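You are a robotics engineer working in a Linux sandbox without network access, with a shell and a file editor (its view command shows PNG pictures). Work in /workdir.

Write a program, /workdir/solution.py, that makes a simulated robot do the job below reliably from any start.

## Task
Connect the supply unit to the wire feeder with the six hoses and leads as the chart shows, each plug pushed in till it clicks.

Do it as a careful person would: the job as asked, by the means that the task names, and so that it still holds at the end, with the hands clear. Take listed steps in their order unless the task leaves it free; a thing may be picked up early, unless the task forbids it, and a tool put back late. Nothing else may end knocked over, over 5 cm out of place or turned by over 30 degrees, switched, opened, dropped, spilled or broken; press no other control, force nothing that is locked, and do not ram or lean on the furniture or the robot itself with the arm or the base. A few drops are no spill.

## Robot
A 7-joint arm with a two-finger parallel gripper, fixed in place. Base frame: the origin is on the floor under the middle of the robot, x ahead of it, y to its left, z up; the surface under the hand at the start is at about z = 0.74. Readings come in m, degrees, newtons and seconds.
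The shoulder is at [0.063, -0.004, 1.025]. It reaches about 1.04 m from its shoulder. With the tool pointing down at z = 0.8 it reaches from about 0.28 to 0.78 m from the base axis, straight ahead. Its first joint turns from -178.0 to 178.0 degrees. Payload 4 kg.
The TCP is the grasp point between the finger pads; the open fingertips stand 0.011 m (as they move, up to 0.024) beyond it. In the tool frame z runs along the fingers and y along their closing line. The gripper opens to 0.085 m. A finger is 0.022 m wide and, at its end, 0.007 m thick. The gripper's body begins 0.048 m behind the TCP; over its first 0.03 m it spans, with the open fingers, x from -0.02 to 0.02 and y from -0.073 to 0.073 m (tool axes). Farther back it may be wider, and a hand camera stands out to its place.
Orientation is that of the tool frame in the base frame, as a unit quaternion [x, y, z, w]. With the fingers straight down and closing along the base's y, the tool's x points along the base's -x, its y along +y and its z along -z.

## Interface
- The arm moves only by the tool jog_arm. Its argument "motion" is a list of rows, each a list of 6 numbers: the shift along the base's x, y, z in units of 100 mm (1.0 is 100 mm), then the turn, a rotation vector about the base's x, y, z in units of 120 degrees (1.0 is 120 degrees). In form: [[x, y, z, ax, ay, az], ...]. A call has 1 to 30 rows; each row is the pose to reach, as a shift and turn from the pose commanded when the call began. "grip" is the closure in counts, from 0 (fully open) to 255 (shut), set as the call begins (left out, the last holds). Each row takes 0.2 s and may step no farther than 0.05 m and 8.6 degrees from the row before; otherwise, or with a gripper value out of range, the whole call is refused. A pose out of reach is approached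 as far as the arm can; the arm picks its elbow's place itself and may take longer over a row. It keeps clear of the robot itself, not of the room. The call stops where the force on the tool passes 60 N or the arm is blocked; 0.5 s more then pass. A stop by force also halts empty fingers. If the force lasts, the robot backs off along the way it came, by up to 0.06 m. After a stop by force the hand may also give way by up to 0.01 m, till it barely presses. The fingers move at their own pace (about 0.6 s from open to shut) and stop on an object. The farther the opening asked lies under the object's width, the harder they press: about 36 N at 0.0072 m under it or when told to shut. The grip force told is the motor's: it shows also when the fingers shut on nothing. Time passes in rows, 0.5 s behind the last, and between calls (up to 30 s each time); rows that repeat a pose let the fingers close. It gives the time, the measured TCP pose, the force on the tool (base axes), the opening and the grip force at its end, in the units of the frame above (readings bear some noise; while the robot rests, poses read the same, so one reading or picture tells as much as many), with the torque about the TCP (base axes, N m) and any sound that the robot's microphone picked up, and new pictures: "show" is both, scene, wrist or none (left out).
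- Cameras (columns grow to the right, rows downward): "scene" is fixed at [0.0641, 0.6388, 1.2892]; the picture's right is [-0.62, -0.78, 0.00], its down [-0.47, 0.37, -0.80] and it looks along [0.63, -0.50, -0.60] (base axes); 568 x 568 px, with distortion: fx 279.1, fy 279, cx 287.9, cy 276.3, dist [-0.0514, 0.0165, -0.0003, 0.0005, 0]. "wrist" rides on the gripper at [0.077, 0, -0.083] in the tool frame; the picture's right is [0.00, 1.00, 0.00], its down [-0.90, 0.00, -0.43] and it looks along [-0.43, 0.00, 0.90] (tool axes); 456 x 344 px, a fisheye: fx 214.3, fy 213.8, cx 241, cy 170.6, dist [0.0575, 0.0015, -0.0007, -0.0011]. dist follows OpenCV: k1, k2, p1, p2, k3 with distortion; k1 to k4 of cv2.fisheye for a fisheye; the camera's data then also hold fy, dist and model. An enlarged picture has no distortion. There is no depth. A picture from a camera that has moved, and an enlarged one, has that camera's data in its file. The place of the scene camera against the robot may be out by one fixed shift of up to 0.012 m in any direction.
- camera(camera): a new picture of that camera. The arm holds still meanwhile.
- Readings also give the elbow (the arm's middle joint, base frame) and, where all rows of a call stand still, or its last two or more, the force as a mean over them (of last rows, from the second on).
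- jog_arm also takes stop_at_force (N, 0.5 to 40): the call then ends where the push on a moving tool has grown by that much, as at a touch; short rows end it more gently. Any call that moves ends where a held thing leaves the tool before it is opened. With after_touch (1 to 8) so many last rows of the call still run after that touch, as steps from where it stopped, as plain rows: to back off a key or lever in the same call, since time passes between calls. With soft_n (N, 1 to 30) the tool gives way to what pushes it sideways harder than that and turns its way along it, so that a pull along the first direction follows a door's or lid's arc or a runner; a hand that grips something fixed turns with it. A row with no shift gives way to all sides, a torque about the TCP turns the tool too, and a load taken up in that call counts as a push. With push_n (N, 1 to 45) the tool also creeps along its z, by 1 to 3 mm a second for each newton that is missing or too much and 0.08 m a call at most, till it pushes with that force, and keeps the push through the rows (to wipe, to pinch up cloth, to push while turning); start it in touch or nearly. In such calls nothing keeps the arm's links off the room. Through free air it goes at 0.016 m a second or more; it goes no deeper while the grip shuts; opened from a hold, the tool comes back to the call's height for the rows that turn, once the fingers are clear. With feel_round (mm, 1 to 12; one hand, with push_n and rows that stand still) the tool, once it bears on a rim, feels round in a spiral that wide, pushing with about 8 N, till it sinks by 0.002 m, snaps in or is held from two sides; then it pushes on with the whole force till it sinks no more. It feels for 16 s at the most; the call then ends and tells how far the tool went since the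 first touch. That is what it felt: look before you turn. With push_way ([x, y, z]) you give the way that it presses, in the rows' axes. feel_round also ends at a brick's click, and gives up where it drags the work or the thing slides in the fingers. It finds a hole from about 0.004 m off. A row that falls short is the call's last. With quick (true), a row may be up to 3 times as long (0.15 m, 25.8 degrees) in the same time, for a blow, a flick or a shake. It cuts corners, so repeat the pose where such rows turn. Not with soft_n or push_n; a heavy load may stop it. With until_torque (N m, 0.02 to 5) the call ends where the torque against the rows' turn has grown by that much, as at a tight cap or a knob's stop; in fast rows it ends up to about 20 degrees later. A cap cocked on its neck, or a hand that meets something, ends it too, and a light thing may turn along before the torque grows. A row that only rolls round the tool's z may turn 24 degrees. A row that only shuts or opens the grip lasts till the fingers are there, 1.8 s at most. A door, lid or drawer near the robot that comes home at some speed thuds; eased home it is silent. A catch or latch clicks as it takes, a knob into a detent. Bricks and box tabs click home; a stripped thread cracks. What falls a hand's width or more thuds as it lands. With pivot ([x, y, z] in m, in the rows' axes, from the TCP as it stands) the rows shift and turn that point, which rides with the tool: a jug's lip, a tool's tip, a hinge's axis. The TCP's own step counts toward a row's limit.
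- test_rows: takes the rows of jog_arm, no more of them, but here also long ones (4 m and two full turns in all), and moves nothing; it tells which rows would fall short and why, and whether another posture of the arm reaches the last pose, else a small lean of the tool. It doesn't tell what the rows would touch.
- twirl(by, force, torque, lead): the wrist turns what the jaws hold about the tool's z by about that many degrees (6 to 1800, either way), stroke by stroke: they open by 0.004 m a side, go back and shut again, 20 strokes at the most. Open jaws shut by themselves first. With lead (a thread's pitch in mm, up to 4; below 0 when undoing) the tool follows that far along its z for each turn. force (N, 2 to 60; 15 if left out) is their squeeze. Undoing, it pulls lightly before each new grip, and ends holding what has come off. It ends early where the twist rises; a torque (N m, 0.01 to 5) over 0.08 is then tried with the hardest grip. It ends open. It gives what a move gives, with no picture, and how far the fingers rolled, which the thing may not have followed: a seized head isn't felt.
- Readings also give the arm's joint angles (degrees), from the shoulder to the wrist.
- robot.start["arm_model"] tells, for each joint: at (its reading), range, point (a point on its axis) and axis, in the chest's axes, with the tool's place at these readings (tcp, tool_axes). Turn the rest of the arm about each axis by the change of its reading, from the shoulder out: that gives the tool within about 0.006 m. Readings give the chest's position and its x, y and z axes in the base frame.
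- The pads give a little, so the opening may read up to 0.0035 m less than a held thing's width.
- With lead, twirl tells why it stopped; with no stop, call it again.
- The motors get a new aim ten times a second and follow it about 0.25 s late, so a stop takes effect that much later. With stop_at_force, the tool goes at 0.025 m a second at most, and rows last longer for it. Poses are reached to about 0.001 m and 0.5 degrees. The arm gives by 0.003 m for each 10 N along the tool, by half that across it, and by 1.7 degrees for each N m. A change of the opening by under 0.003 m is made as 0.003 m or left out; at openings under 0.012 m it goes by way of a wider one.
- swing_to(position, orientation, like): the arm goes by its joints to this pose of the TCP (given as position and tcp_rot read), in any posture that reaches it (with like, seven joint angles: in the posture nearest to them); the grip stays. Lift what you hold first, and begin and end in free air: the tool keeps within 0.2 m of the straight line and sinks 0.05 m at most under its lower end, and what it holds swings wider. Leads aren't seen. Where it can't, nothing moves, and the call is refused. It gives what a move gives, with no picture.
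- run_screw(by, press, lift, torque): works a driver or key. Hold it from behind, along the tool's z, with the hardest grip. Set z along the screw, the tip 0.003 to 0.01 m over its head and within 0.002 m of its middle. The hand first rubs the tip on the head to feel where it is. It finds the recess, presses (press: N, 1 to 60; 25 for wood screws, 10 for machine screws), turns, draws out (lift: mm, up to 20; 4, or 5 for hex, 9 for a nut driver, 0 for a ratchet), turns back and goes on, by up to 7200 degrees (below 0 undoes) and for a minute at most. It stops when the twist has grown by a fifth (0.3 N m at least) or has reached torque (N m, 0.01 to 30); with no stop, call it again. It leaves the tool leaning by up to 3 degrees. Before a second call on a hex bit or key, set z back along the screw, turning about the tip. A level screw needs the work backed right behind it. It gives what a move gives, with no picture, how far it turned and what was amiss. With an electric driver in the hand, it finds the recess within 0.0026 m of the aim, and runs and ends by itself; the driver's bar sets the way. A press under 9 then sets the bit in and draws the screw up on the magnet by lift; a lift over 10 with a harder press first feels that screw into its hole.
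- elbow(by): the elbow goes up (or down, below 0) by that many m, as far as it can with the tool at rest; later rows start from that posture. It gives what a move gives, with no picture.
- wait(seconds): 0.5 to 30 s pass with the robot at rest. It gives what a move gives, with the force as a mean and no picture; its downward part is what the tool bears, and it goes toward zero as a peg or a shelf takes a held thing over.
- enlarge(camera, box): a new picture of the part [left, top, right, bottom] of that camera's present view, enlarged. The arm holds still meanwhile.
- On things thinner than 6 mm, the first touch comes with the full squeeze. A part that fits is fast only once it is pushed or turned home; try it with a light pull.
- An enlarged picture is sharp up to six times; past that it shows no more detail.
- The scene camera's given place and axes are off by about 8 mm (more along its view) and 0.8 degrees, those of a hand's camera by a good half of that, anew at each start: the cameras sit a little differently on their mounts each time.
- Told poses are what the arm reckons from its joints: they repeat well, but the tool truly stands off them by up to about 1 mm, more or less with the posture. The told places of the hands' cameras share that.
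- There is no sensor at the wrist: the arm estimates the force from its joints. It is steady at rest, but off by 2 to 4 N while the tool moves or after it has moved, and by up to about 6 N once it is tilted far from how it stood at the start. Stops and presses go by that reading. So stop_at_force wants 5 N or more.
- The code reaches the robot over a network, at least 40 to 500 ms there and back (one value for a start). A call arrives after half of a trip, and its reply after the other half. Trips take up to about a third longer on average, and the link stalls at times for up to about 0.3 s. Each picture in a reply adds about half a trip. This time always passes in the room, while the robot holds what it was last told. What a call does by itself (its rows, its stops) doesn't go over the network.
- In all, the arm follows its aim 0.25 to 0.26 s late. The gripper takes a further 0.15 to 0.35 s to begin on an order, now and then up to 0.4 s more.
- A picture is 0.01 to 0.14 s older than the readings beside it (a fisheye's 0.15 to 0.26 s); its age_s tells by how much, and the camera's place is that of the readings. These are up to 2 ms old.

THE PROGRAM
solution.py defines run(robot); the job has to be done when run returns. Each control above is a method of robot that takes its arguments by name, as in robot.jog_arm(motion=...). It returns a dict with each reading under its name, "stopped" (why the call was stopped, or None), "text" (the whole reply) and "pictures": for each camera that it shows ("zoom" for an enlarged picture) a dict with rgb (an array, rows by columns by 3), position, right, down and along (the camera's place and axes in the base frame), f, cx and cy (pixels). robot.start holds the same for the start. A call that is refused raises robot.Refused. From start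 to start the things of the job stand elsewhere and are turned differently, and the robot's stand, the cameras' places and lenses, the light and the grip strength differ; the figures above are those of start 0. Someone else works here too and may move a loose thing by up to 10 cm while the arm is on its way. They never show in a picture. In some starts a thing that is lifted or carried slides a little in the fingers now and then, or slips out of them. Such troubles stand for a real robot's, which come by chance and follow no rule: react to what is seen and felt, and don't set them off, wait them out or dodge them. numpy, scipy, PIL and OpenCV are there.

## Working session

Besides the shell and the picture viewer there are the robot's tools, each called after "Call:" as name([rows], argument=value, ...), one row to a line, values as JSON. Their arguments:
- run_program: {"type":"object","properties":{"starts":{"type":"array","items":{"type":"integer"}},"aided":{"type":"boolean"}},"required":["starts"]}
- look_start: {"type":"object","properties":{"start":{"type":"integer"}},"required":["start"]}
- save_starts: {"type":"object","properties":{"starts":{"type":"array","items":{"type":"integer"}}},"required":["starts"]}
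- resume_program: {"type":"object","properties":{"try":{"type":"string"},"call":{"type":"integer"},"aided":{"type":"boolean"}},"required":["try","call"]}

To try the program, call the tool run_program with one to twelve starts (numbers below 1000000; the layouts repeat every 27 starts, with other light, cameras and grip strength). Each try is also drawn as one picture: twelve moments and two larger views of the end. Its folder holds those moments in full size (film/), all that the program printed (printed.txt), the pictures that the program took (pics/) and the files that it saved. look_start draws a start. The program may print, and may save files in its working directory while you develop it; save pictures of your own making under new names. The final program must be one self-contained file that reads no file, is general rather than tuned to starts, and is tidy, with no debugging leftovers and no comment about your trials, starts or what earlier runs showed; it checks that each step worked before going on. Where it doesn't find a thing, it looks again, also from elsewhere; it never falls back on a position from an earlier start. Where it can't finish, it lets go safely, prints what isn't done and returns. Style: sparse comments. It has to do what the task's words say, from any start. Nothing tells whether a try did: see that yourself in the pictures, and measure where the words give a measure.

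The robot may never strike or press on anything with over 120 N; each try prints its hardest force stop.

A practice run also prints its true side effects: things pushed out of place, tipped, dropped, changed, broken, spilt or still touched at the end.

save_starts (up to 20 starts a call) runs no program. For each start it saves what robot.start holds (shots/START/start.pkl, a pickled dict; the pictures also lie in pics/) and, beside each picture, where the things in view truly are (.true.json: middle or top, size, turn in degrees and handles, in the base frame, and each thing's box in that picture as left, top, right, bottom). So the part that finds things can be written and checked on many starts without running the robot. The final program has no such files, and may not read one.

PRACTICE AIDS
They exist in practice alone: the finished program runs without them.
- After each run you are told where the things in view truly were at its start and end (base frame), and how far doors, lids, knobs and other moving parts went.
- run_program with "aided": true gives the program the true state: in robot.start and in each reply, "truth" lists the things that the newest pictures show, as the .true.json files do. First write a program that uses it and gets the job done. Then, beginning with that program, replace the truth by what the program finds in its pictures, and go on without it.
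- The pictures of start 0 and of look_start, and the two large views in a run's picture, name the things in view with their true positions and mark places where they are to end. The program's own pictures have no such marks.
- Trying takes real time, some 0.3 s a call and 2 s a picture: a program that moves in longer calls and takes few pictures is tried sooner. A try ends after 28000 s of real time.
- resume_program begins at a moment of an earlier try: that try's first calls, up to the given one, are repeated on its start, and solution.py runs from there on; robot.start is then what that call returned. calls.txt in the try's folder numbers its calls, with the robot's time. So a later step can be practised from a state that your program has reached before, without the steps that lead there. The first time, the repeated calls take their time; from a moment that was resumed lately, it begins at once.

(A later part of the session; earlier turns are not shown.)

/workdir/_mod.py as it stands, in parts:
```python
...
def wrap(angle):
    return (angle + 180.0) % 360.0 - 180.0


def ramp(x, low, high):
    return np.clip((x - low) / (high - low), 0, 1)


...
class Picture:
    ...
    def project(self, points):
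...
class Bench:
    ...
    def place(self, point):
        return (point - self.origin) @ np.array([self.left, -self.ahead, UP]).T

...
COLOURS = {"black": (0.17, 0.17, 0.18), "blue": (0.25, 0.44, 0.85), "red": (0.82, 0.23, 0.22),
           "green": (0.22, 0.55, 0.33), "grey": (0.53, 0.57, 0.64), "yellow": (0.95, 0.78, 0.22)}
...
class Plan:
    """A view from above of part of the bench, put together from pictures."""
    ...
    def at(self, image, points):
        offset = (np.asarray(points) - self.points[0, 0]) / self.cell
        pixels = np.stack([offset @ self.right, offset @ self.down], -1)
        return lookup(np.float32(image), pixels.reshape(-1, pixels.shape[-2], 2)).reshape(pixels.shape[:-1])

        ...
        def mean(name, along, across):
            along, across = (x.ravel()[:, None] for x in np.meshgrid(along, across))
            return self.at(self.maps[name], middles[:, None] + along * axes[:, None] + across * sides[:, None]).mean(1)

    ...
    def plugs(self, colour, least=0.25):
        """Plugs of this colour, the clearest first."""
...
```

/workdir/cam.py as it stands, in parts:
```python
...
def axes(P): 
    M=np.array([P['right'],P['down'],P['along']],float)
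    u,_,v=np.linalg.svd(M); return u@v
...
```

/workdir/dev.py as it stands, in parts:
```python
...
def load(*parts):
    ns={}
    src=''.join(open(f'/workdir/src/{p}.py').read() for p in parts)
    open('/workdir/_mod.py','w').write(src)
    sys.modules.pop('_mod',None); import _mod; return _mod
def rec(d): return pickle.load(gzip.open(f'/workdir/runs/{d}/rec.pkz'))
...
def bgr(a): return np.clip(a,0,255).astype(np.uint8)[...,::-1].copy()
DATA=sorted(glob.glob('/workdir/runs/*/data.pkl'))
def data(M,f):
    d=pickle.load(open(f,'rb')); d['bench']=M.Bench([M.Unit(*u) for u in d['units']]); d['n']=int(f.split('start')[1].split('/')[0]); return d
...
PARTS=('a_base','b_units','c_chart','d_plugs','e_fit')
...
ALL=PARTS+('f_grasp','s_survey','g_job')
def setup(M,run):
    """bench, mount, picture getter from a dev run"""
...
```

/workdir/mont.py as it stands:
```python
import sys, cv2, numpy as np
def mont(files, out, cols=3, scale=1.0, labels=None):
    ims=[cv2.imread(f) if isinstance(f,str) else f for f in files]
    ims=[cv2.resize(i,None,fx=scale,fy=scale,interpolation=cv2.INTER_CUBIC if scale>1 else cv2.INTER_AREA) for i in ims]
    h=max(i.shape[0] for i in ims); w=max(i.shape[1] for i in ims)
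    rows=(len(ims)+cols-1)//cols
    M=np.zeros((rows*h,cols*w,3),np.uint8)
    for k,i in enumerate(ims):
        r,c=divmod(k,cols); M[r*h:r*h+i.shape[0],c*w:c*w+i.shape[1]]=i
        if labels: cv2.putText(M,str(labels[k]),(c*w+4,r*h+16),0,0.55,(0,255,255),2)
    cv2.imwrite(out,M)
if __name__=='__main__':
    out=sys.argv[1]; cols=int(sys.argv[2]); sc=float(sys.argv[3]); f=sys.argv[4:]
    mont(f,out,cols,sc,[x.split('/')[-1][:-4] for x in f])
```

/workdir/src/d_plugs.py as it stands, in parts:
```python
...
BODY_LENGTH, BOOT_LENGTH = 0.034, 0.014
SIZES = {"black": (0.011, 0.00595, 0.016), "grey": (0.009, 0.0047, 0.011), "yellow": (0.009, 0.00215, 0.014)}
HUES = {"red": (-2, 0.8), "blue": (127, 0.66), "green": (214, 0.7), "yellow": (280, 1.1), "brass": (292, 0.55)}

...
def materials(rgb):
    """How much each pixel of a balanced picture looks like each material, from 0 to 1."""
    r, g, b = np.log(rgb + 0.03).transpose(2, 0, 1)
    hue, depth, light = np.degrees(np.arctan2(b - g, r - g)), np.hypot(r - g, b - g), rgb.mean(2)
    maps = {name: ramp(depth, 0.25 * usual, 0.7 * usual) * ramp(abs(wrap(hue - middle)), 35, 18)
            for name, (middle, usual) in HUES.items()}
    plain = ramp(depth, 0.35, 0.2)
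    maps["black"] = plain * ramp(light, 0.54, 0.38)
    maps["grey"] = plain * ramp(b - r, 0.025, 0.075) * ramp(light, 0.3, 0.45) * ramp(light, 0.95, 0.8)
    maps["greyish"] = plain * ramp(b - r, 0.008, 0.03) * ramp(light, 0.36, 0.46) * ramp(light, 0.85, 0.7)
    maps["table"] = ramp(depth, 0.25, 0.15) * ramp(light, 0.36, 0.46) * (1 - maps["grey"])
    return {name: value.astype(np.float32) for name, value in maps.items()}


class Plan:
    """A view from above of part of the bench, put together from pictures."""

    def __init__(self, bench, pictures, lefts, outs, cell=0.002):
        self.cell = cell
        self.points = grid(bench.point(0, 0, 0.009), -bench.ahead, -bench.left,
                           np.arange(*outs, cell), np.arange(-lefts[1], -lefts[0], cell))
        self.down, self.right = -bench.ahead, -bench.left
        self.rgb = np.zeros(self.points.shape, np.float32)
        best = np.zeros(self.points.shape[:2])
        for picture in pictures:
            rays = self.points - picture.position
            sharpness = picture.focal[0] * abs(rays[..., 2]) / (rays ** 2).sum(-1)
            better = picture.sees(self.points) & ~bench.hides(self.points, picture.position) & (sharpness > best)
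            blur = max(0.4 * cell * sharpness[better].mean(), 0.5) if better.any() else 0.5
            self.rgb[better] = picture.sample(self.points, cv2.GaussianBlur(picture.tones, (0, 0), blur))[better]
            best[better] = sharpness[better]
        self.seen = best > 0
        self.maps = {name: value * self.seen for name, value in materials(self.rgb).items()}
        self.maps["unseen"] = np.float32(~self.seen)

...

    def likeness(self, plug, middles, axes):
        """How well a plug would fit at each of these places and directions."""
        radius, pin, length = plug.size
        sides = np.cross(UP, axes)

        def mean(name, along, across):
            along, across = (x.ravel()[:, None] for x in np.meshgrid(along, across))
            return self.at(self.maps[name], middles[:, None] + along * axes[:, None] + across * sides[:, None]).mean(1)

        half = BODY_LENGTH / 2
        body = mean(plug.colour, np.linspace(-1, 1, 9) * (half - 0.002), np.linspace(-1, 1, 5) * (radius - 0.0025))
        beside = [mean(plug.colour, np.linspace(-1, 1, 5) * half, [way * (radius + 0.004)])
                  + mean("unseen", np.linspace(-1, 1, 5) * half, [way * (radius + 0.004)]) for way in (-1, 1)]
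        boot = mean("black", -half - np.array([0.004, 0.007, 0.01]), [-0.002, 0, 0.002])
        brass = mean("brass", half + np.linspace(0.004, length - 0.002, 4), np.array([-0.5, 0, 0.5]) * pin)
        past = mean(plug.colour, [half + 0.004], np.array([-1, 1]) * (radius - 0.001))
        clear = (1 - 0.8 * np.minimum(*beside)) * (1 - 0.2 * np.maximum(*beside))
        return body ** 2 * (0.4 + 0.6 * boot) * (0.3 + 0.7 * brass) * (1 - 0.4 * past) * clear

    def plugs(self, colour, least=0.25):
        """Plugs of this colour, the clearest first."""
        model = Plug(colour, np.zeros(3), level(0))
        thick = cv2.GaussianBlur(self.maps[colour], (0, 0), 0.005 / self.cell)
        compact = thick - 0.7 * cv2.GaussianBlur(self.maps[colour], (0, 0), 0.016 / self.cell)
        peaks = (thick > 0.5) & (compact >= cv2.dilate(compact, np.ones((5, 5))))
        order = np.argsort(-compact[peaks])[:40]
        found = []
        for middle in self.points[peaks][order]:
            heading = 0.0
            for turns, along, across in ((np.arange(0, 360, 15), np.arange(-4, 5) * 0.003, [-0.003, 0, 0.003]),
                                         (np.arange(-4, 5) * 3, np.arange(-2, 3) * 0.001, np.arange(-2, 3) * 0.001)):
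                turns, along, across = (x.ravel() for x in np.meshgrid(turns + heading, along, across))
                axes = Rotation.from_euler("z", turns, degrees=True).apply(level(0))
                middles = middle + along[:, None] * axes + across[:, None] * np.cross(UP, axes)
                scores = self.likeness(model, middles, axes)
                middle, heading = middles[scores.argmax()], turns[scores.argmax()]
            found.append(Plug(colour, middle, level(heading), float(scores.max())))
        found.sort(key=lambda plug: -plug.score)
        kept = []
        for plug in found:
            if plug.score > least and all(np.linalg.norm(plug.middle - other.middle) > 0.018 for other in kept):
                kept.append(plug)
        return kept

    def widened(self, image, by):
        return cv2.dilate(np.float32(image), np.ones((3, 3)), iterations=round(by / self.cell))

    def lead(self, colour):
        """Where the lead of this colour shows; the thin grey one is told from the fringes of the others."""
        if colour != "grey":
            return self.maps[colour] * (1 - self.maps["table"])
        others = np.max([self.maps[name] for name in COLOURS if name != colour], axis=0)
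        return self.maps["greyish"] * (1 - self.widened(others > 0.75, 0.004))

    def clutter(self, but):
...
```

View /workdir/v/a.png

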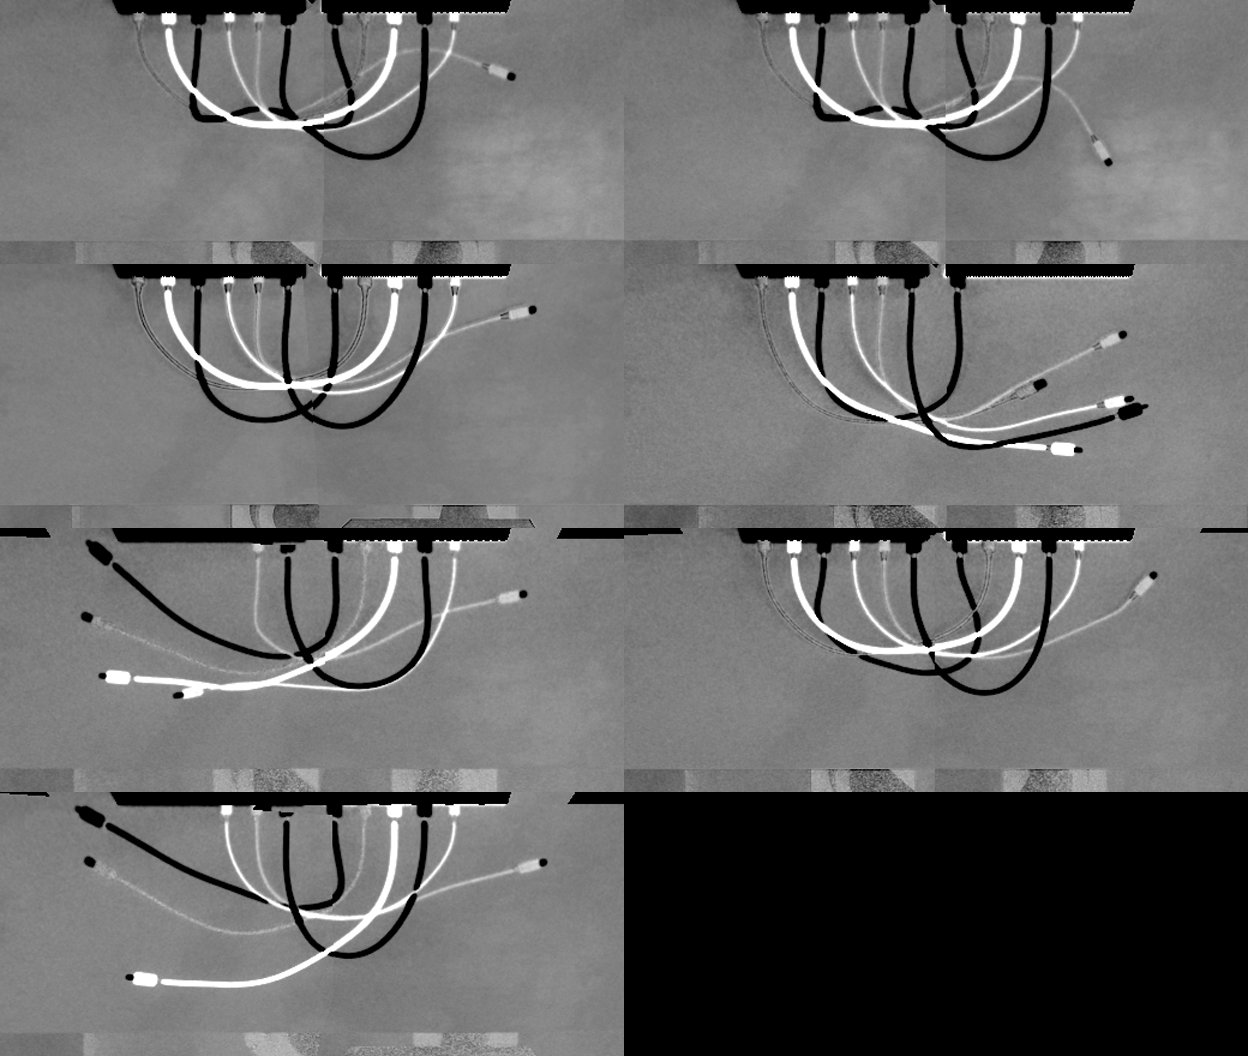

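```bash
cd /workdir && python3 - <<'E'
from dev import *
class D:
    def __getattr__(s,n): return lambda *a,**k: None
M=load(*ALL); M.DEV=D()
ims=[]
for run,i in [('013_start4',385),('013_start4',408),('013_start23',343),('013_start3',358)]:
    b,pic,log=setup(M,run)
    ps=[pic(i-2),pic(i)]
    pl=M.Plan(b,ps,(-0.6,0.6),(-0.06,0.48))
    p=pl.plugs('grey',0.02)[0]
    s=np.arange(-0.04,0.04,0.004)
    pts=(p.middle+s[:,None]*p.axis)[None]
    c=np.array([pl.at(pl.rgb[...,k],pts)[0] for k in range(3)])
    print(run, p.score, ps[0].rgb.shape, np.percentile(ps[0].rgb,[1,50,99]),np.percentile(ps[1].rgb,[1,50,99]))
    print(np.round(c.mean(0),2)); print(np.round(np.log((c[2]+.03)/(c[0]+.03)),2))
    for m in ('grey','black','brass'): print(m,np.round(pl.at(pl.maps[m],pts)[0],1))
    for q in ps:
        x,y=q.project(p.middle).astype(int)
        if 30<x<420 and 30<y<420: ims.append(bgr(q.rgb[y-30:y+30,x-30:x+30]))
mont(ims,'v/a.png',4,4)
E
```

```text
013_start4 0.27223971486091614 (456, 456, 3) [ 27. 174. 228.] [ 22. 167. 212.]
[0.58 0.58 0.53 0.29 0.23 0.23 0.41 0.62 0.59 0.6  0.67 0.67 0.67 0.68 0.69 0.76 0.77 0.78 0.84 0.88]
[ 0.04  0.05  0.03 -0.01 -0.02 -0.02  0.04  0.07  0.07  0.07  0.07  0.07  0.08  0.07 -0.01 -0.27 -0.36 -0.23 -0.04 -0.01]
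grey [0.3 0.5 0.1 0.  0.  0.  0.2 0.9 1.  0.8 1.  1.  1.  0.9 0.  0.  0.  0.  0.  0. ]
black [0.  0.  0.1 1.  1.  1.  0.8 0.  0.  0.  0.  0.  0.  0.  0.  0.  0.  0.  0.  0. ]
brass [0.  0.  0.  0.  0.  0.  0.  0.  0.  0.  0.  0.  0.  0.  0.  0.3 0.6 0.2 0.  0. ]
013_start4 0.1633557677268982 (456, 456, 3) [ 23. 172. 219.] [ 23. 157. 207.]
[0.66 0.64 0.6  0.29 0.26 0.27 0.46 0.68 0.63 0.64 0.74 0.73 0.74 0.75 0.75 0.84 0.88 0.84 0.98 1.01]
[ 0.04  0.04  0.03 -0.03 -0.04 -0.02  0.04  0.06  0.06  0.06  0.07  0.07  0.07  0.07  0.01 -0.18 -0.22 -0.17 -0.    0.01]
grey [0.3 0.3 0.1 0.  0.  0.  0.4 0.8 0.8 0.7 1.  0.9 0.9 0.9 0.1 0.  0.  0.  0.  0. ]
black [0.  0.  0.  1.  1.  1.  0.5 0.  0.  0.  0.  0.  0.  0.  0.  0.  0.  0.  0.  0. ]
brass [0.  0.  0.  0.  0.  0.  0.  0.  0.  0.  0.  0.  0.  0.  0.  0.1 0.2 0.  0.  0. ]
013_start23 0.6561691761016846 (456, 456, 3) [ 23. 162. 220.] [ 21. 141. 191.]
[0.64 0.64 0.45 0.28 0.28 0.28 0.43 0.74 0.63 0.61 0.75 0.75 0.73 0.74 0.71 0.89 0.85 0.79 0.87 0.89]
[ 0.06  0.07  0.04 -0.01  0.    0.    0.07  0.09  0.08  0.08  0.09  0.09  0.09  0.09 -0.01 -0.34 -0.48 -0.27 -0.02  0.  ]
grey [0.8 0.8 0.3 0.  0.  0.  0.5 1.  1.  1.  1.  1.  1.  1.  0.2 0.  0.  0.  0.  0. ]
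black [0.  0.  0.6 1.  1.  1.  0.7 0.  0.  0.  0.  0.  0.  0.  0.  0.  0.  0.  0.  0. ]
brass [0.  0.  0.  0.  0.  0.  0.  0.  0.  0.  0.  0.  0.  0.  0.  0.5 0.9 0.3 0.  0. ]
013_start3 0.7047734260559082 (456, 456, 3) [ 19. 157. 201.] [ 20. 144. 188.]
[0.64 0.61 0.44 0.28 0.28 0.27 0.44 0.66 0.55 0.58 0.67 0.66 0.66 0.66 0.66 0.68 0.65 0.69 0.87 0.88]
[ 0.06  0.06  0.05  0.01  0.02  0.03  0.08  0.09  0.08  0.08  0.09  0.09  0.09  0.09  0.01 -0.37 -0.56 -0.24 -0.01 -0.  ]
grey [0.7 0.7 0.5 0.  0.  0.  0.7 1.  1.  1.  1.  1.  1.  1.  0.3 0.  0.  0.  0.  0. ]
black [0.  0.  0.6 1.  1.  1.  0.6 0.  0.  0.  0.  0.  0.  0.  0.  0.  0.  0.  0.  0. ]
brass [0.  0.  0.  0.  0.  0.  0.  0.  0.  0.  0.  0.  0.  0.  0.  0.6 1.  0.3 0.  0. ]
```

View /workdir/v/a.png

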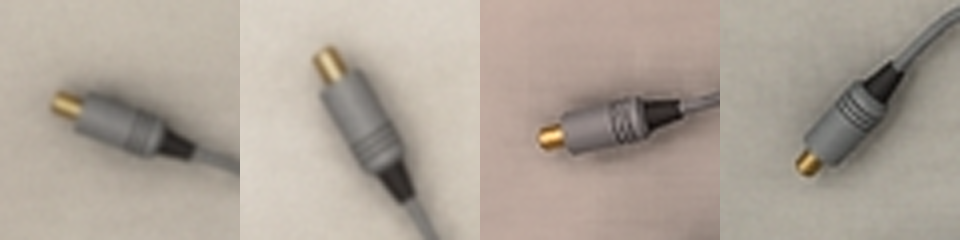

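```bash
cd /workdir && sed -n '/^389/,/^419/p' runs/013_start0/log.txt | cut -c1-150; sed -n '/^316/,/^330/p' runs/013_start3/log.txt | cut -c1-150; python3 - <<'E'
from dev import *
st,log=rec('013_start0')
for i in list(range(394,399))+list(range(409,413)):
    n,k,o=log[i]
    if n!='jog_arm': print(i+1,n); continue
    print(i+1,n,len(k['motion']),{a:b for a,b in k.items() if a!='motion'},o['time_s'],o['position'],o['contact_force'],o['grip_width'],o['grip_force'])
print(log[396][2]['text'][-330:])
E
cd runs/013_start0; python3 ../../mont.py ../../v/a.png 4 0.6 d391_top.jpg d393_near.jpg d406_top.jpg d408_near.jpg ../013_start3/d318_top.jpg ../013_start3/d320_near.jpg ../013_start3/d332_top.jpg ../013_start3/d334_near.jpg; grep -h "shut" ../013_start*/log.txt | awk '{printf "%s ", $3}'
```

```text
389 === connect the black plug in socket 1 of the supply unit
391 top black 1.02 [0.337 0.151 0.0104] 61.36 -0.1221
393 near black 0.8537 [0.336 0.151 0.0108] 61.48 -0.4926
393 grasp [61.5 4.5 0] 0.02424 True [0.332 0.154 0.0281]
395 down [-0.0028 -0.0058 -0.0011] [-0.3 -2.6 -0.3]
396 shut 0.0217 [-0.2 -2.5 -0.1]
397   ! jog_arm stopped in row 3: the held thing left the tool; the commanded pose is now the measured one []
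397 TROUBLE the black lead is caught
404 === connect the black plug in socket 1 of the supply unit
406 top black 1.024 [0.339 0.155 0.0104] 63.51 -0.227
408 near black 1.005 [0.339 0.156 0.0095] 63.52 0.123
408 grasp [63.5 5.1 0] 0.01801 True [0.334 0.158 0.0276]
410 down [0 0.0003 -0] [-0.6 -1 0.2]
411 shut 0.022 [-0.6 -0.8 0.3]
412   ! jog_arm stopped in row 3: the held thing left the tool; the commanded pose is now the measured one []
412 TROUBLE the black lead is caught
419 --- free the black plug in socket 1 of the supply unit [0.343 0.168 0.011]
316 === connect the green plug in socket 5 of the wire feeder
318 top green 0.9765 [-0.286 0.159 0.0084] -69.54 -0.3579
320 near green 1.003 [-0.286 0.159 0.0087] -69.49 -0.2307
320 grasp [-69.5 4.8 0] 1.558 True [-0.28 0.161 0.0288]
322 down [-0.0025 0.0059 -0.0007] [0.7 -0.4 1.4]
323 shut 0.0211 [0.8 -0.3 1.7]
323 TROUBLE the green plug was missed
330 === connect the green plug in socket 5 of the wire feeder
395 jog_arm 8 {'stop_at_force': 12} 696.9 [0.4964, 0.4815, 0.7696] [-0.3, -2.6, -0.3] 0.0289 0.1
396 jog_arm 1 {'grip': 255} 698.1 [0.4964, 0.4816, 0.7698] [-0.2, -2.5, -0.1] 0.0217 35.9
397 jog_arm 16 {'stop_at_force': 18} 699.9 [0.4959, 0.4804, 0.8053] [-0.5, 0.5, -2.5] 0.0 28.3
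398 jog_arm 1 {'grip': 222} 701.1 [0.4958, 0.4805, 0.8054] [-0.5, -1.9, -2.5] 0.0106 0.1
399 jog_arm 4 {} 702.5 [0.4937, 0.4766, 0.8506] [-0.1, 0.7, 0.6] 0.0106 0.2
410 jog_arm 8 {'stop_at_force': 12} 721.4 [0.4855, 0.4844, 0.7678] [-0.6, -1.0, 0.2] 0.0289 0.2
411 jog_arm 1 {'grip': 255} 722.8 [0.4854, 0.4844, 0.768] [-0.6, -0.8, 0.3] 0.022 35.6
412 jog_arm 17 {'stop_at_force': 18} 724.6 [0.4848, 0.4826, 0.8027] [-1.5, -1.7, -1.4] 0.0 28.6
413 jog_arm 1 {'grip': 222} 725.8 [0.4847, 0.4826, 0.8028] [-1.5, -1.4, -1.3] 0.0106 0.0
: [62.9, 58.4, 35.9, 64.8, 143.4, -62.0, 35.2]
elbow: [0.2299, 0.3169, 1.2422]
joints allow a turn about the tool's z of: [220.0, -150.0]
chest position: [0.0, 0.0002, 1.0249]
chest axes: [[1.0, 0.0, 0.0], [0.0, 1.0, 0.0], [0.0, 0.0, 1.0]]
stopped in row 3: the held thing left the tool; the commanded pose is now the measured one
0.0175 0.0175 0.0217 0.0175 0.0179 0.0175 0.0175 0.0175 0.0175 0.0175 0.0175 0.0175 0.0217 0.022 0.0061 0.022 0.0176 0.0176 0.0176 0.0176 0.0216 0.0176 0.0216 0.0052 0.018 0.0228 0.018 0.0036 0.0176 0.0012 0.004 0.0012 0.0012 0.018 0.0032 0 0.0004 0.0004 0.0032 0.0175 0.0175 0.0175 0.0182 0.0215 0.0182 0.0175 0.0182 0.0175 0.0053 0.0063 0.0069 0.0069 0.0076 0.0069 0.0063 0.0175 0.0033 0.0175 0.0059 0.0221 0.0178 0.0178 0.0217 0.0178 0.0175 0.0178 0.0178 0.0175 0.0217 0.0038 0.0178 0.0175 0.0178 0.0178 0.0178 0.0178 0.0178 0.0178 0.0178 0.0215 0.0215 0.0178 0.0178 0.0211 0.0196 0.0178 0.018 0.0216 0.0175 0.0175 0.018 0.0175 0.0175 0.018 0.0053 0.0175 0.018 0.0221 0.0089 0.0036 
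```

View /workdir/v/a.png

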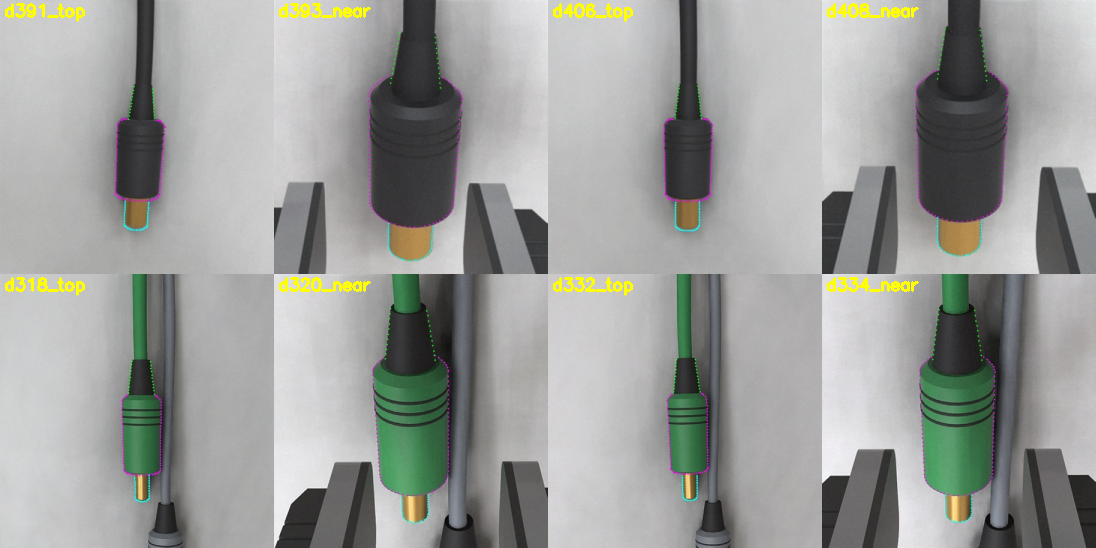

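```bash
cd /workdir
cp -r src src_013
python3 - <<'E'
import re
s=open('src/d_plugs.py').read()
s=s.replace('"brass": (292, 0.55)}','"brass": (292, 0.36)}')
s=s.replace('''    maps["grey"] = plain * ramp(b - r, 0.025, 0.075) * ramp(light, 0.3, 0.45) * ramp(light, 0.95, 0.8)
    maps["greyish"] = plain * ramp(b - r, 0.008, 0.03) * ramp(light, 0.36, 0.46) * ramp(light, 0.85, 0.7)
''','''    maps["grey"] = plain * ramp(b - r, 0.02, 0.055) * ramp(light, 0.3, 0.45) * ramp(light, 0.98, 0.86)
    maps["greyish"] = plain * ramp(b - r, 0.008, 0.03) * ramp(light, 0.36, 0.46) * ramp(light, 0.92, 0.8)
''')
s=s.replace('''class Plan:
''','''def flattened(rgb, reach):
    """Divides a picture by the colour of the bench top round each pixel."""
    light = rgb.mean(2)
    bare = ramp(np.ptp(rgb, axis=2) / (light + 0.03), 0.09, 0.04) * ramp(light, 0.45, 0.6)
    bare = np.float32(bare * ramp(light / (ndimage.grey_closing(light, size=int(reach)) + 0.01), 0.85, 0.95))
    weight, total = (cv2.GaussianBlur(image, (0, 0), reach / 2) for image in (bare, rgb * bare[..., None]))
    return rgb * (weight[..., None] + 0.01) / (total + 0.01)


class Plan:
''')
s=s.replace('''        self.seen = best > 0
        self.maps = {name: value * self.seen for name, value in materials(self.rgb).items()}
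''','''        self.seen = best > 0
        self.maps = {name: value * self.seen for name, value in materials(flattened(self.rgb, 0.04 / cell)).items()}
''')
open('src/d_plugs.py','w').write(s)
E
cat > evalplan.py <<'E'
from dev import *
import os
from multiprocessing import Pool
class D:
    def __getattr__(s,n): return lambda *a,**k: None
M=load(*ALL); M.DEV=D()
def one(run):
    b,pic,log=setup(M,run); out=[]
    for f in sorted(glob.glob(f'runs/{run}/d*_plan.jpg'))[::2]:
        i=int(f.split('/d')[-1].split('_')[0])
        pl=M.Plan(b,[pic(i-2),pic(i)],(-0.6,0.6),(-0.06,0.48))
        for c in M.COLOURS:
            for p in pl.plugs(c,0.1): out.append((run,i,c,p.score,*b.place(p.middle)[:2],M.wrap(p.heading-b.heading)))
    return out
if __name__=='__main__':
    res=sum(Pool(6).map(one,sys.argv[1:]),[])
    for c in M.COLOURS:
        r=[x for x in res if x[2]==c and not (x[5]<0.03 and abs(x[6])<25)]
        print(c,np.histogram([x[3] for x in r],np.arange(0.1,1.01,0.1))[0])
        print('   ',[(x[0][-2:],x[1],round(x[3],2),round(x[4],2),round(x[5],2)) for x in r if 0.2<x[3]<0.5][:14])
E
nproc; time python3 evalplan.py 013_start{0,1,3,4,21,23} | sed 's/np.float64//g'
```

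```text
2
black [366 412   0   0   2   2   9  10  36]
    [('t0', 28, 0.24, (-0.26), (0.47)), ('t0', 28, 0.24, (-0.24), (0.39)), ('t0', 28, 0.22, (-0.17), (0.39)), ('t0', 28, 0.22, (0.0), (0.42)), ('t0', 28, 0.22, (0.13), (0.39)), ('t0', 28, 0.22, (0.07), (0.45)), ('t0', 82, 0.24, (-0.24), (0.39)), ('t0', 82, 0.23, (-0.17), (0.39)), ('t0', 82, 0.22, (0.0), (0.42)), ('t0', 82, 0.22, (0.13), (0.39)), ('t0', 82, 0.2, (-0.26), (0.46)), ('t0', 144, 0.23, (-0.24), (0.39)), ('t0', 144, 0.23, (-0.17), (0.39)), ('t0', 144, 0.22, (0.0), (0.42))]
blue [21  0  0  0  0  1  3 12 43]
    []
red [15  2  0  0  0 11  6  4 23]
    [('t0', 363, 0.2, (0.03), (0.21)), ('t3', 162, 0.3, (0.0), (0.14))]
green [17  3  0  0  0  0  3 10 41]
    [('t4', 305, 0.2, (0.04), (0.19)), ('21', 273, 0.22, (0.0), (0.18)), ('21', 316, 0.24, (0.0), (0.18))]
grey [111  15   3   2   0   4  12  23  18]
    [('t1', 379, 0.21, (-0.16), (0.01)), ('t1', 447, 0.22, (-0.16), (0.01)), ('t1', 474, 0.24, (-0.16), (0.01)), ('t4', 214, 0.31, (-0.23), (0.09)), ('t4', 416, 0.4, (-0.27), (0.23)), ('t4', 432, 0.39, (-0.27), (0.23)), ('t4', 455, 0.43, (-0.29), (0.2)), ('t4', 471, 0.42, (-0.29), (0.2)), ('21', 30, 0.2, (-0.19), (0.39)), ('21', 83, 0.25, (0.03), (0.18)), ('21', 83, 0.21, (-0.19), (0.39)), ('21', 139, 0.21, (-0.19), (0.39)), ('21', 203, 0.21, (-0.19), (0.39)), ('21', 273, 0.21, (-0.19), (0.39))]
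yellow [71 37 11  1  1  3  6 21  6]
    [('t1', 28, 0.3, (-0.53), (0.4)), ('t1', 81, 0.3, (-0.53), (0.4)), ('t1', 135, 0.3, (-0.53), (0.4)), ('t1', 159, 0.29, (-0.53), (0.4)), ('t1', 214, 0.3, (-0.53), (0.4)), ('t1', 257, 0.3, (-0.53), (0.4)), ('t1', 296, 0.29, (-0.53), (0.4)), ('t1', 338, 0.26, (-0.53), (0.4)), ('t1', 379, 0.3, (-0.53), (0.4)), ('t1', 406, 0.3, (-0.53), (0.4)), ('t1', 447, 0.29, (-0.53), (0.4)), ('t1', 474, 0.29, (-0.53), (0.4)), ('t1', 500, 0.28, (-0.53), (0.4)), ('t3', 28, 0.3, (-0.54), (0.4))]
real	0m21.781s
user	0m39.605s
sys	0m2.286s
```

```bash
cd /workdir && python3 - <<'E'
from dev import *
class D:
    def __getattr__(s,n): return lambda *a,**k: None
M=load(*ALL); M.DEV=D()
ims=[]
for run,i in [('013_start4',214),('013_start4',416),('013_start4',455),('013_start1',257)]:
    b,pic,log=setup(M,run)
    ps=[pic(i-2),pic(i)]
    pl=M.Plan(b,ps,(-0.6,0.6),(-0.06,0.48))
    p=min(pl.plugs('grey',0.25),key=lambda p:b.place(p.middle)[0])
    o=(p.middle-pl.points[0,0])/pl.cell; x,y=int(o@pl.right),int(o@pl.down)
    sl=np.s_[y-30:y+30,x-40:x+30]
    ims+=[bgr(pl.rgb[sl]*210),bgr(M.flattened(pl.rgb,20)[sl]*210),bgr(np.dstack([pl.maps[k][sl] for k in('brass','black','grey')])*255),bgr(np.dstack([pl.maps[k][sl] for k in('table','table','greyish')])*255)]
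    s=np.arange(0.012,0.034,0.003)
    c=np.array([pl.at(M.flattened(pl.rgb,20)[...,k],(p.middle+s[:,None]*p.axis)[None])[0] for k in range(3)])
    r,g,bb=np.log(c+.03); print(p.score,np.round(np.degrees(np.arctan2(bb-g,r-g))%360),np.round(np.hypot(r-g,bb-g),2))
mont(ims,'v/a.png',4,4)
E
```

```text
0.3124101459980011 [129. 128. 288. 287. 287. 289. 295. 303.] [0.06 0.02 0.11 0.24 0.29 0.25 0.12 0.02]
0.3989635705947876 [116. 101. 293. 290. 291. 293. 298. 321.] [0.04 0.01 0.09 0.17 0.19 0.16 0.05 0.01]
0.42575934529304504 [115. 105. 295. 292. 291. 294. 298. 324.] [0.04 0.01 0.11 0.19 0.2  0.16 0.05 0.01]
0.8018159866333008 [123. 145. 285. 285. 285. 288. 297. 310.] [0.06 0.03 0.13 0.28 0.34 0.26 0.09 0.01]
```

View /workdir/v/a.png

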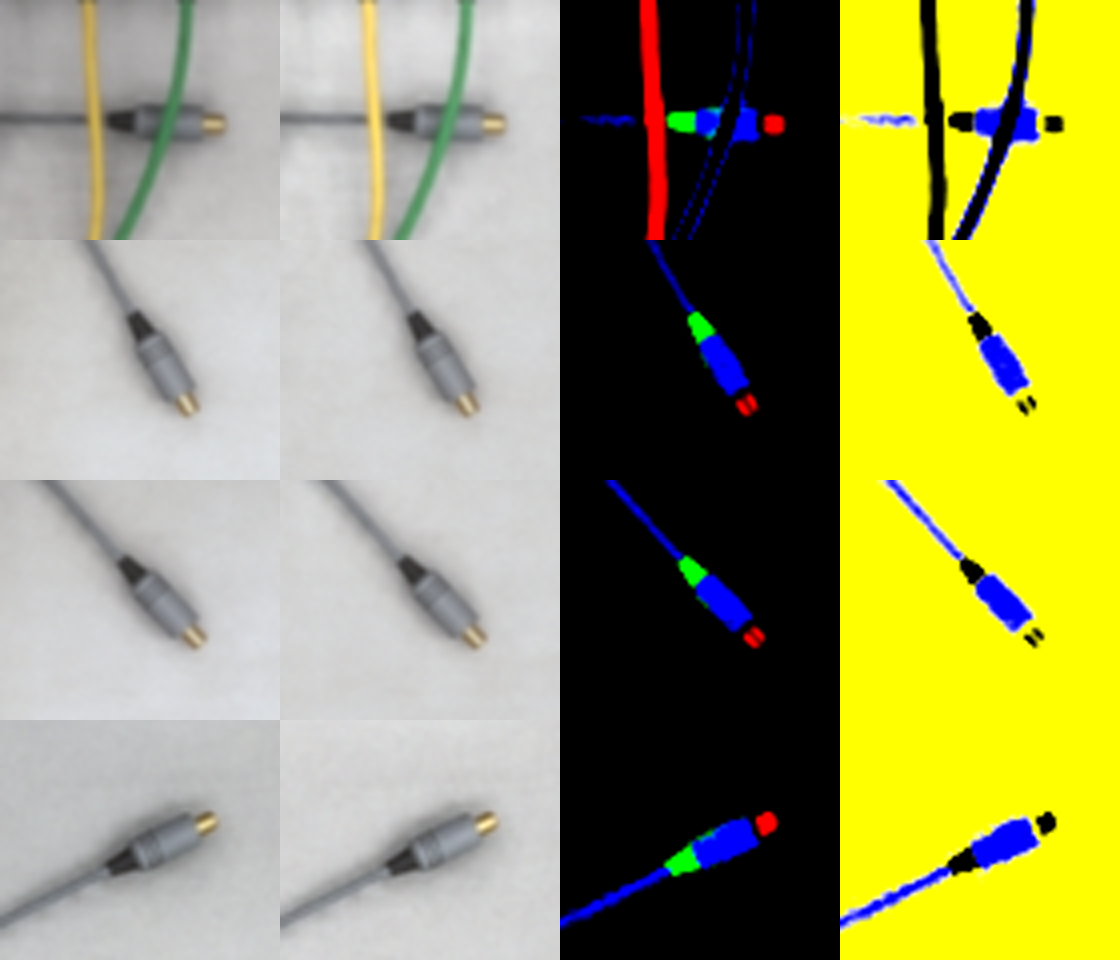

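```bash
cd /workdir && python3 - <<'E'
s=open('src/d_plugs.py').read()
a=s.index('        half = BODY_LENGTH / 2\n        body = mean'); b=s.index('    def plugs(self')
s=s[:a]+'''        half = BODY_LENGTH / 2
        inside = np.linspace(-1, 1, 9) * (half - 0.002), np.linspace(-1, 1, 5) * (radius - 0.0025)
        body = mean(self.maps[plug.colour], *inside) / (1 - 0.7 * np.minimum(mean(crossing, *inside), 0.5))
        same = self.maps[plug.colour] + self.maps["unseen"]
        beside = [mean(same, np.linspace(-1, 1, 5) * half, [way * (radius + 0.004)]) for way in (-1, 1)]
        boot = mean(self.maps["black"], -half - np.array([0.004, 0.007, 0.01]), [-0.002, 0, 0.002])
        brass = mean(self.maps["brass"], half + np.linspace(0.004, length - 0.002, 4), np.linspace(-0.7, 0.7, 4) * pin)
        past = mean(self.maps[plug.colour], [half + 0.004], np.array([-1, 1]) * (radius - 0.001))
        clear = (1 - 0.8 * np.minimum(*beside)) * (1 - 0.2 * np.maximum(*beside)) * (1 - 0.4 * past)
        return body ** 2 * (0.25 + 0.75 * boot) * np.interp(brass, [0, 0.45, 1], [0.2, 0.85, 1]) * clear

'''+s[b:]
s=s.replace('''        def mean(name, along, across):
            along, across = (x.ravel()[:, None] for x in np.meshgrid(along, across))
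            return self.at(self.maps[name], middles[:, None] + along * axes[:, None] + across * sides[:, None]).mean(1)
''','''        def mean(image, along, across):
            along, across = (x.ravel()[:, None] for x in np.meshgrid(along, across))
            return self.at(image, middles[:, None] + along * axes[:, None] + across * sides[:, None]).mean(1)
''')
s=s.replace('def likeness(self, plug, middles, axes):','def likeness(self, plug, crossing, middles, axes):')
s=s.replace('scores = self.likeness(model, middles, axes)','scores = self.likeness(model, crossing, middles, axes)')
s=s.replace('''        thick = cv2.GaussianBlur(self.maps[colour], (0, 0), 0.005 / self.cell)
''','''        crossing = self.others(colour) * (1 - self.maps[colour])
        thick = cv2.GaussianBlur(self.maps[colour], (0, 0), 0.005 / self.cell)
''')
s=s.replace('peaks = (thick > 0.5)','peaks = (thick > 0.45)')
s=s.replace('''        others = np.max([self.maps[name] for name in COLOURS if name != colour], axis=0)
        return self.maps["greyish"] * (1 - self.widened(others > 0.75, 0.004))
''','''        return self.maps["greyish"] * (1 - self.widened(self.others(colour) > 0.75, 2 * self.cell))
''')
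s=s.replace('''    def lead(self, colour):''','''    def others(self, colour):
        return np.max([self.maps[name] for name in COLOURS if name != colour], axis=0)

    def lead(self, colour):''')
open('src/d_plugs.py','w').write(s)
E
sed -i 's/0.2<x\[3\]<0.5/0.25<x[3]<0.55/; s/Pool(6)/Pool(2)/' evalplan.py; time python3 evalplan.py 013_start{0,1,3,4,21,23} | sed 's/np.float64//g'
python3 - <<'E'
from dev import *
M=load(*PARTS)
for f in DATA:
    d=data(M,f); b=d['bench']
    pl=M.Plan(b,[M.Picture(d[k],d['mount']) for k in ('Lz','Rz')],(-0.6,0.6),(-0.06,0.48))
    print(d['n'],' '.join(c[:3]+':'+','.join('%.2f'%p.score for p in pl.plugs(c,0.2)[:4]) for c in M.COLOURS))
E
```

```text
black [702  15   5   2   0   3   5  14  37]
    [('t0', 208, 0.35, (-0.01), (0.19)), ('21', 139, 0.33, (0.02), (0.18)), ('21', 139, 0.32, (-0.04), (0.19)), ('21', 346, 0.36, (-0.01), (0.26)), ('21', 374, 0.43, (-0.01), (0.26)), ('21', 402, 0.41, (-0.01), (0.26)), ('21', 532, 0.37, (-0.02), (0.18)), ('23', 134, 0.26, (0.27), (0.16))]
blue [47 16  4  0  0  0  0  6 53]
    [('t0', 208, 0.29, (-0.02), (0.19)), ('t4', 393, 0.26, (0.02), (0.19)), ('t4', 416, 0.26, (0.02), (0.19)), ('t4', 455, 0.28, (0.02), (0.19)), ('21', 346, 0.29, (-0.03), (0.26)), ('21', 346, 0.27, (-0.07), (0.23)), ('21', 374, 0.36, (-0.06), (0.23)), ('21', 402, 0.32, (-0.06), (0.23)), ('23', 275, 0.37, (0.02), (0.18)), ('23', 318, 0.32, (0.02), (0.18)), ('23', 355, 0.29, (0.01), (0.18)), ('23', 375, 0.29, (0.01), (0.18)), ('23', 399, 0.29, (0.01), (0.18)), ('23', 419, 0.28, (0.01), (0.18))]
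red [16  7  5  0  0  0  0 18 26]
    [('t0', 363, 0.31, (0.03), (0.22)), ('t0', 404, 0.29, (0.03), (0.22)), ('t0', 434, 0.31, (0.03), (0.22)), ('t1', 135, 0.26, (0.02), (0.14)), ('t3', 162, 0.34, (-0.0), (0.13)), ('21', 346, 0.35, (-0.01), (0.26)), ('21', 374, 0.39, (0.0), (0.26)), ('21', 374, 0.25, (-0.04), (0.23)), ('21', 402, 0.25, (0.01), (0.26))]
green [24 13  3  3  0  0  0  6 48]
    [('t0', 319, 0.3, (-0.01), (0.18)), ('t0', 363, 0.25, (-0.02), (0.18)), ('t1', 159, 0.27, (0.07), (0.16)), ('t1', 447, 0.39, (-0.24), (0.01)), ('t1', 474, 0.43, (-0.24), (0.01)), ('t1', 500, 0.41, (-0.24), (0.01)), ('t4', 305, 0.26, (0.04), (0.19)), ('21', 83, 0.25, (-0.03), (0.19)), ('21', 273, 0.39, (0.0), (0.18)), ('21', 316, 0.48, (0.0), (0.18)), ('23', 134, 0.27, (0.06), (0.21)), ('23', 184, 0.26, (0.02), (0.2))]
grey [97  6  4  5  0  3 12 19 23]
    [('t1', 379, 0.27, (-0.16), (0.01)), ('t1', 447, 0.3, (-0.25), (0.01)), ('t1', 447, 0.28, (-0.16), (0.01)), ('t1', 474, 0.32, (-0.25), (0.01)), ('t1', 474, 0.31, (-0.16), (0.01)), ('t1', 500, 0.3, (-0.24), (0.01)), ('t4', 214, 0.48, (-0.22), (0.09)), ('t4', 416, 0.46, (-0.27), (0.23)), ('t4', 432, 0.46, (-0.27), (0.23)), ('t4', 455, 0.49, (-0.29), (0.2)), ('t4', 471, 0.48, (-0.29), (0.2)), ('21', 83, 0.34, (0.03), (0.18))]
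yellow [74  7  1  1  0  2  4 15 16]
    [('t4', 147, 0.36, (0.19), (0.15)), ('21', 139, 0.42, (-0.01), (0.19))]
1 bla:0.98,0.88 blu:1.00,0.96 red:0.99,0.99 gre:0.96,0.96 gre:0.97,0.94 yel:0.97,0.95
2 bla:0.83,0.80 blu:0.99,0.95 red:1.00,1.00 gre:0.96,0.95 gre:0.98,0.93 yel:0.96,0.92
21 bla:0.91,0.87 blu:0.99,0.97 red:1.00,1.00 gre:0.95,0.94 gre:0.99,0.98 yel:0.92,0.91
13 bla:0.75,0.56 blu:0.99,0.97 red:0.99,0.98 gre:0.94 gre:0.96,0.83 yel:0.92,0.91
15 bla:0.83,0.67 blu:0.98,0.97 red:0.99,0.99 gre:1.00,0.98 gre:0.98,0.96 yel:0.94,0.93
16 bla:0.99,0.86 blu:0.92,0.91 red:0.99,0.99 gre:0.96,0.93 gre:0.96,0.95 yel:0.94,0.92
19 bla:0.87,0.44,0.44 blu:0.97,0.96 red:0.99,0.98 gre:0.95,0.94 gre:0.98,0.84,0.41,0.26 yel:0.95,0.95
20 bla:0.99,0.94 blu:0.99,0.96 red:1.00,0.98 gre:0.98,0.96 gre:0.95,0.93 yel:0.97,0.93
23 bla:0.85,0.79 blu:0.98,0.97 red:0.99,0.98 gre:0.99,0.99 gre:0.99,0.92 yel:0.95,0.94
24 bla:0.89,0.85,0.73 blu:0.98,0.94 red:0.95,0.94 gre:0.94,0.93 gre:0.97,0.95 yel:0.92,0.91
25 bla:0.83,0.81 blu:0.97,0.93 red:1.00,0.99 gre:0.97,0.95 gre:0.89 yel:0.96,0.94
26 bla:0.89,0.77,0.76,0.23 blu:1.00,0.98 red:1.00,0.99 gre:0.95,0.95 gre:0.98,0.95 yel:0.93,0.86
5 bla:0.85,0.85,0.42 blu:0.99,0.96 red:0.99,0.99 gre:1.00,0.99 gre:0.99,0.81,0.31 yel:0.96,0.95
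7 bla:0.98,0.69,0.26 blu:0.93,0.53 red:0.96,0.96 gre:0.98,0.97 gre:0.98,0.92 yel:0.95,0.91
real	0m31.516s
user	0m54.216s
sys	0m1.190s
```

```bash
cd /workdir && python3 - <<'E'
from dev import *
class D:
    def __getattr__(s,n): return lambda *a,**k: None
M=load(*ALL); M.DEV=D()
for run,i,c in [('013_start4',416,'grey'),('013_start4',455,'grey'),('013_start21',316,'green'),('013_start21',374,'black'),('013_start21',139,'yellow')]:
    b,pic,log=setup(M,run)
    pl=M.Plan(b,[pic(i-2),pic(i)],(-0.6,0.6),(-0.06,0.48))
    p=[p for p in pl.plugs(c,0.25) if p.score<.55][0]
    side=np.cross(M.UP,p.axis)
    s=np.arange(-0.032,0.034,0.004); t=np.arange(-0.016,0.0161,0.004)
    print(run,p.score)
    for m in (c,'black','brass'): print(m,np.round(pl.at(pl.maps[m],(p.middle+s[:,None]*p.axis)[None])[0],1))
    print('across',np.round(pl.at(pl.maps[c],(p.middle+t[:,None]*side)[None])[0],1),'pin',np.round(pl.at(pl.maps['brass'],(p.along(.023)+t[:,None]*side/2)[None])[0],1))
E
```

```text
013_start4 0.46346433995199665
grey [0.8 0.  0.  0.  0.3 1.  1.  1.  0.9 1.  1.  1.  0.3 0.  0.  0.  0. ]
black [0.  0.9 1.  1.  0.8 0.  0.  0.  0.  0.  0.  0.  0.  0.  0.  0.  0. ]
brass [0.  0.  0.  0.  0.  0.  0.  0.  0.  0.  0.  0.  0.  0.2 0.6 0.4 0. ]
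across [0.  0.  0.  0.9 0.9 1.  0.3 0.  0. ] pin [0.  0.1 0.5 0.9 0.6 0.8 0.7 0.2 0. ]
013_start4 0.48738111090990766
grey [0.7 0.1 0.  0.  0.3 1.  1.  1.  1.  1.  1.  1.  0.3 0.  0.  0.  0. ]
black [0.  0.8 1.  1.  0.8 0.  0.  0.  0.  0.  0.  0.  0.  0.  0.  0.  0. ]
brass [0.  0.  0.  0.  0.  0.  0.  0.  0.  0.  0.  0.  0.  0.3 0.6 0.4 0. ]
across [0.  0.  0.1 1.  1.  1.  0.1 0.  0. ] pin [0.  0.1 0.6 1.  0.7 0.8 0.7 0.  0. ]
013_start21 0.48151446501376893
green [0.  0.  0.  0.  0.1 0.6 0.9 1.  1.  1.  1.  0.6 0.1 0.  0.  0.  0. ]
black [0.8 1.  1.  1.  0.7 0.4 0.1 0.  0.  0.  0.  0.3 0.8 0.  0.  0.  0. ]
brass [0.  0.  0.  0.  0.  0.  0.  0.  0.  0.  0.  0.  0.1 1.  1.  0.3 0. ]
across [0.  0.  0.  0.5 1.  1.  0.  0.  0. ] pin [1. 1. 1. 1. 1. 1. 1. 1. 1.]
013_start21 0.4337193367834199
black [1.  1.  1.  1.  1.  1.  1.  1.  1.  1.  1.  1.  1.  0.1 0.  0.  0.7]
black [1.  1.  1.  1.  1.  1.  1.  1.  1.  1.  1.  1.  1.  0.1 0.  0.  0.7]
brass [0.  0.  0.  0.  0.  0.  0.  0.  0.  0.  0.  0.  0.  1.  1.  1.  0.3]
across [0.  0.  0.3 1.  1.  0.3 0.  0.4 0. ] pin [0.  0.  0.8 1.  1.  1.  1.  1.  0.9]
013_start21 0.41976143608079547
yellow [0.  0.  0.  0.  0.  0.7 1.  1.  1.  1.  1.  0.9 1.  0.8 0.9 0.8 1. ]
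black [1.  1.  1.  1.  1.  0.1 0.  0.  0.  0.  0.  0.  0.  0.  0.  0.  0. ]
brass [0.  0.  0.  0.  0.6 1.  1.  1.  1.  1.  1.  1.  1.  1.  1.  1.  1. ]
across [0.  0.  0.  0.9 1.  0.7 0.  0.  0. ] pin [0.  1.  1.  1.  1.  0.4 0.  0.  0. ]
```

```bash
cd /workdir && python3 - <<'E'
s=open('src/d_plugs.py').read()
s=s.replace("np.linspace(-1, 1, 9) * (half - 0.002), np.linspace(-1, 1, 5) * (radius - 0.0025)","np.linspace(-1, 1, 9) * (half - 0.003), np.linspace(-1, 1, 5) * (radius - 0.003)")
s=s.replace('''        clear = (1 - 0.8 * np.minimum(*beside)) * (1 - 0.2 * np.maximum(*beside)) * (1 - 0.4 * past)
''','''        stray = (mean(self.maps["brass"], half + np.array([0.005, length]), np.array([-1, 1]) * (pin + 0.005))
                 + mean(self.maps["brass"], [half + length + 0.005], [-0.003, 0.003]) / 2)
        clear = (1 - 0.8 * np.minimum(*beside)) * (1 - 0.2 * np.maximum(*beside)) * (1 - 0.4 * past) / (1 + stray)
''')
s=s.replace("(1 - 0.7 * np.minimum(mean(crossing, *inside), 0.5))","(1 - 0.5 * np.minimum(mean(crossing, *inside), 0.5))")
s=s.replace("np.interp(brass, [0, 0.45, 1], [0.2, 0.85, 1])","np.interp(brass, [0, 0.4, 1], [0.2, 0.85, 1])")
s=s.replace('maps["grey"] = plain * ramp(b - r, 0.02, 0.055)','maps["grey"] = plain * ramp(b - r, 0.018, 0.048)')
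open('src/d_plugs.py','w').write(s)
E
time python3 evalplan.py 013_start{0,1,3,4,21,23} | sed 's/np.float64//g'
```

```text
black [705   8   2   0   1   1   4  16  37]
    [('t0', 208, 0.27, (-0.02), (0.18)), ('21', 139, 0.26, (-0.05), (0.19)), ('21', 346, 0.3, (-0.02), (0.26)), ('21', 374, 0.36, (-0.01), (0.26)), ('21', 402, 0.34, (-0.01), (0.26)), ('21', 532, 0.29, (-0.02), (0.18)), ('23', 28, 0.52, (-0.3), (0.13))]
blue [32 11  1  0  1  1  0  3 54]
    [('21', 374, 0.31, (-0.06), (0.23)), ('21', 402, 0.29, (-0.06), (0.23))]
red [18  3  0  0  0  0  0 16 28]
    []
green [18  5  4  0  0  0  0  3 51]
    [('t1', 447, 0.33, (-0.24), (0.01)), ('t1', 474, 0.36, (-0.24), (0.01)), ('t1', 500, 0.34, (-0.24), (0.01)), ('21', 273, 0.28, (0.0), (0.18)), ('21', 316, 0.33, (0.0), (0.18))]
grey [142   5   0   0   1   3   5   0  53]
    [('t1', 474, 0.27, (-0.25), (0.01)), ('t1', 500, 0.27, (-0.25), (0.01)), ('t4', 214, 0.54, (-0.23), (0.09)), ('21', 83, 0.26, (0.03), (0.18))]
yellow [67  3  2  0  0  1  2  6 28]
    [('t4', 147, 0.39, (0.19), (0.15)), ('21', 139, 0.31, (-0.01), (0.19))]
real	0m36.521s
user	1m4.454s
sys	0m0.962s
```

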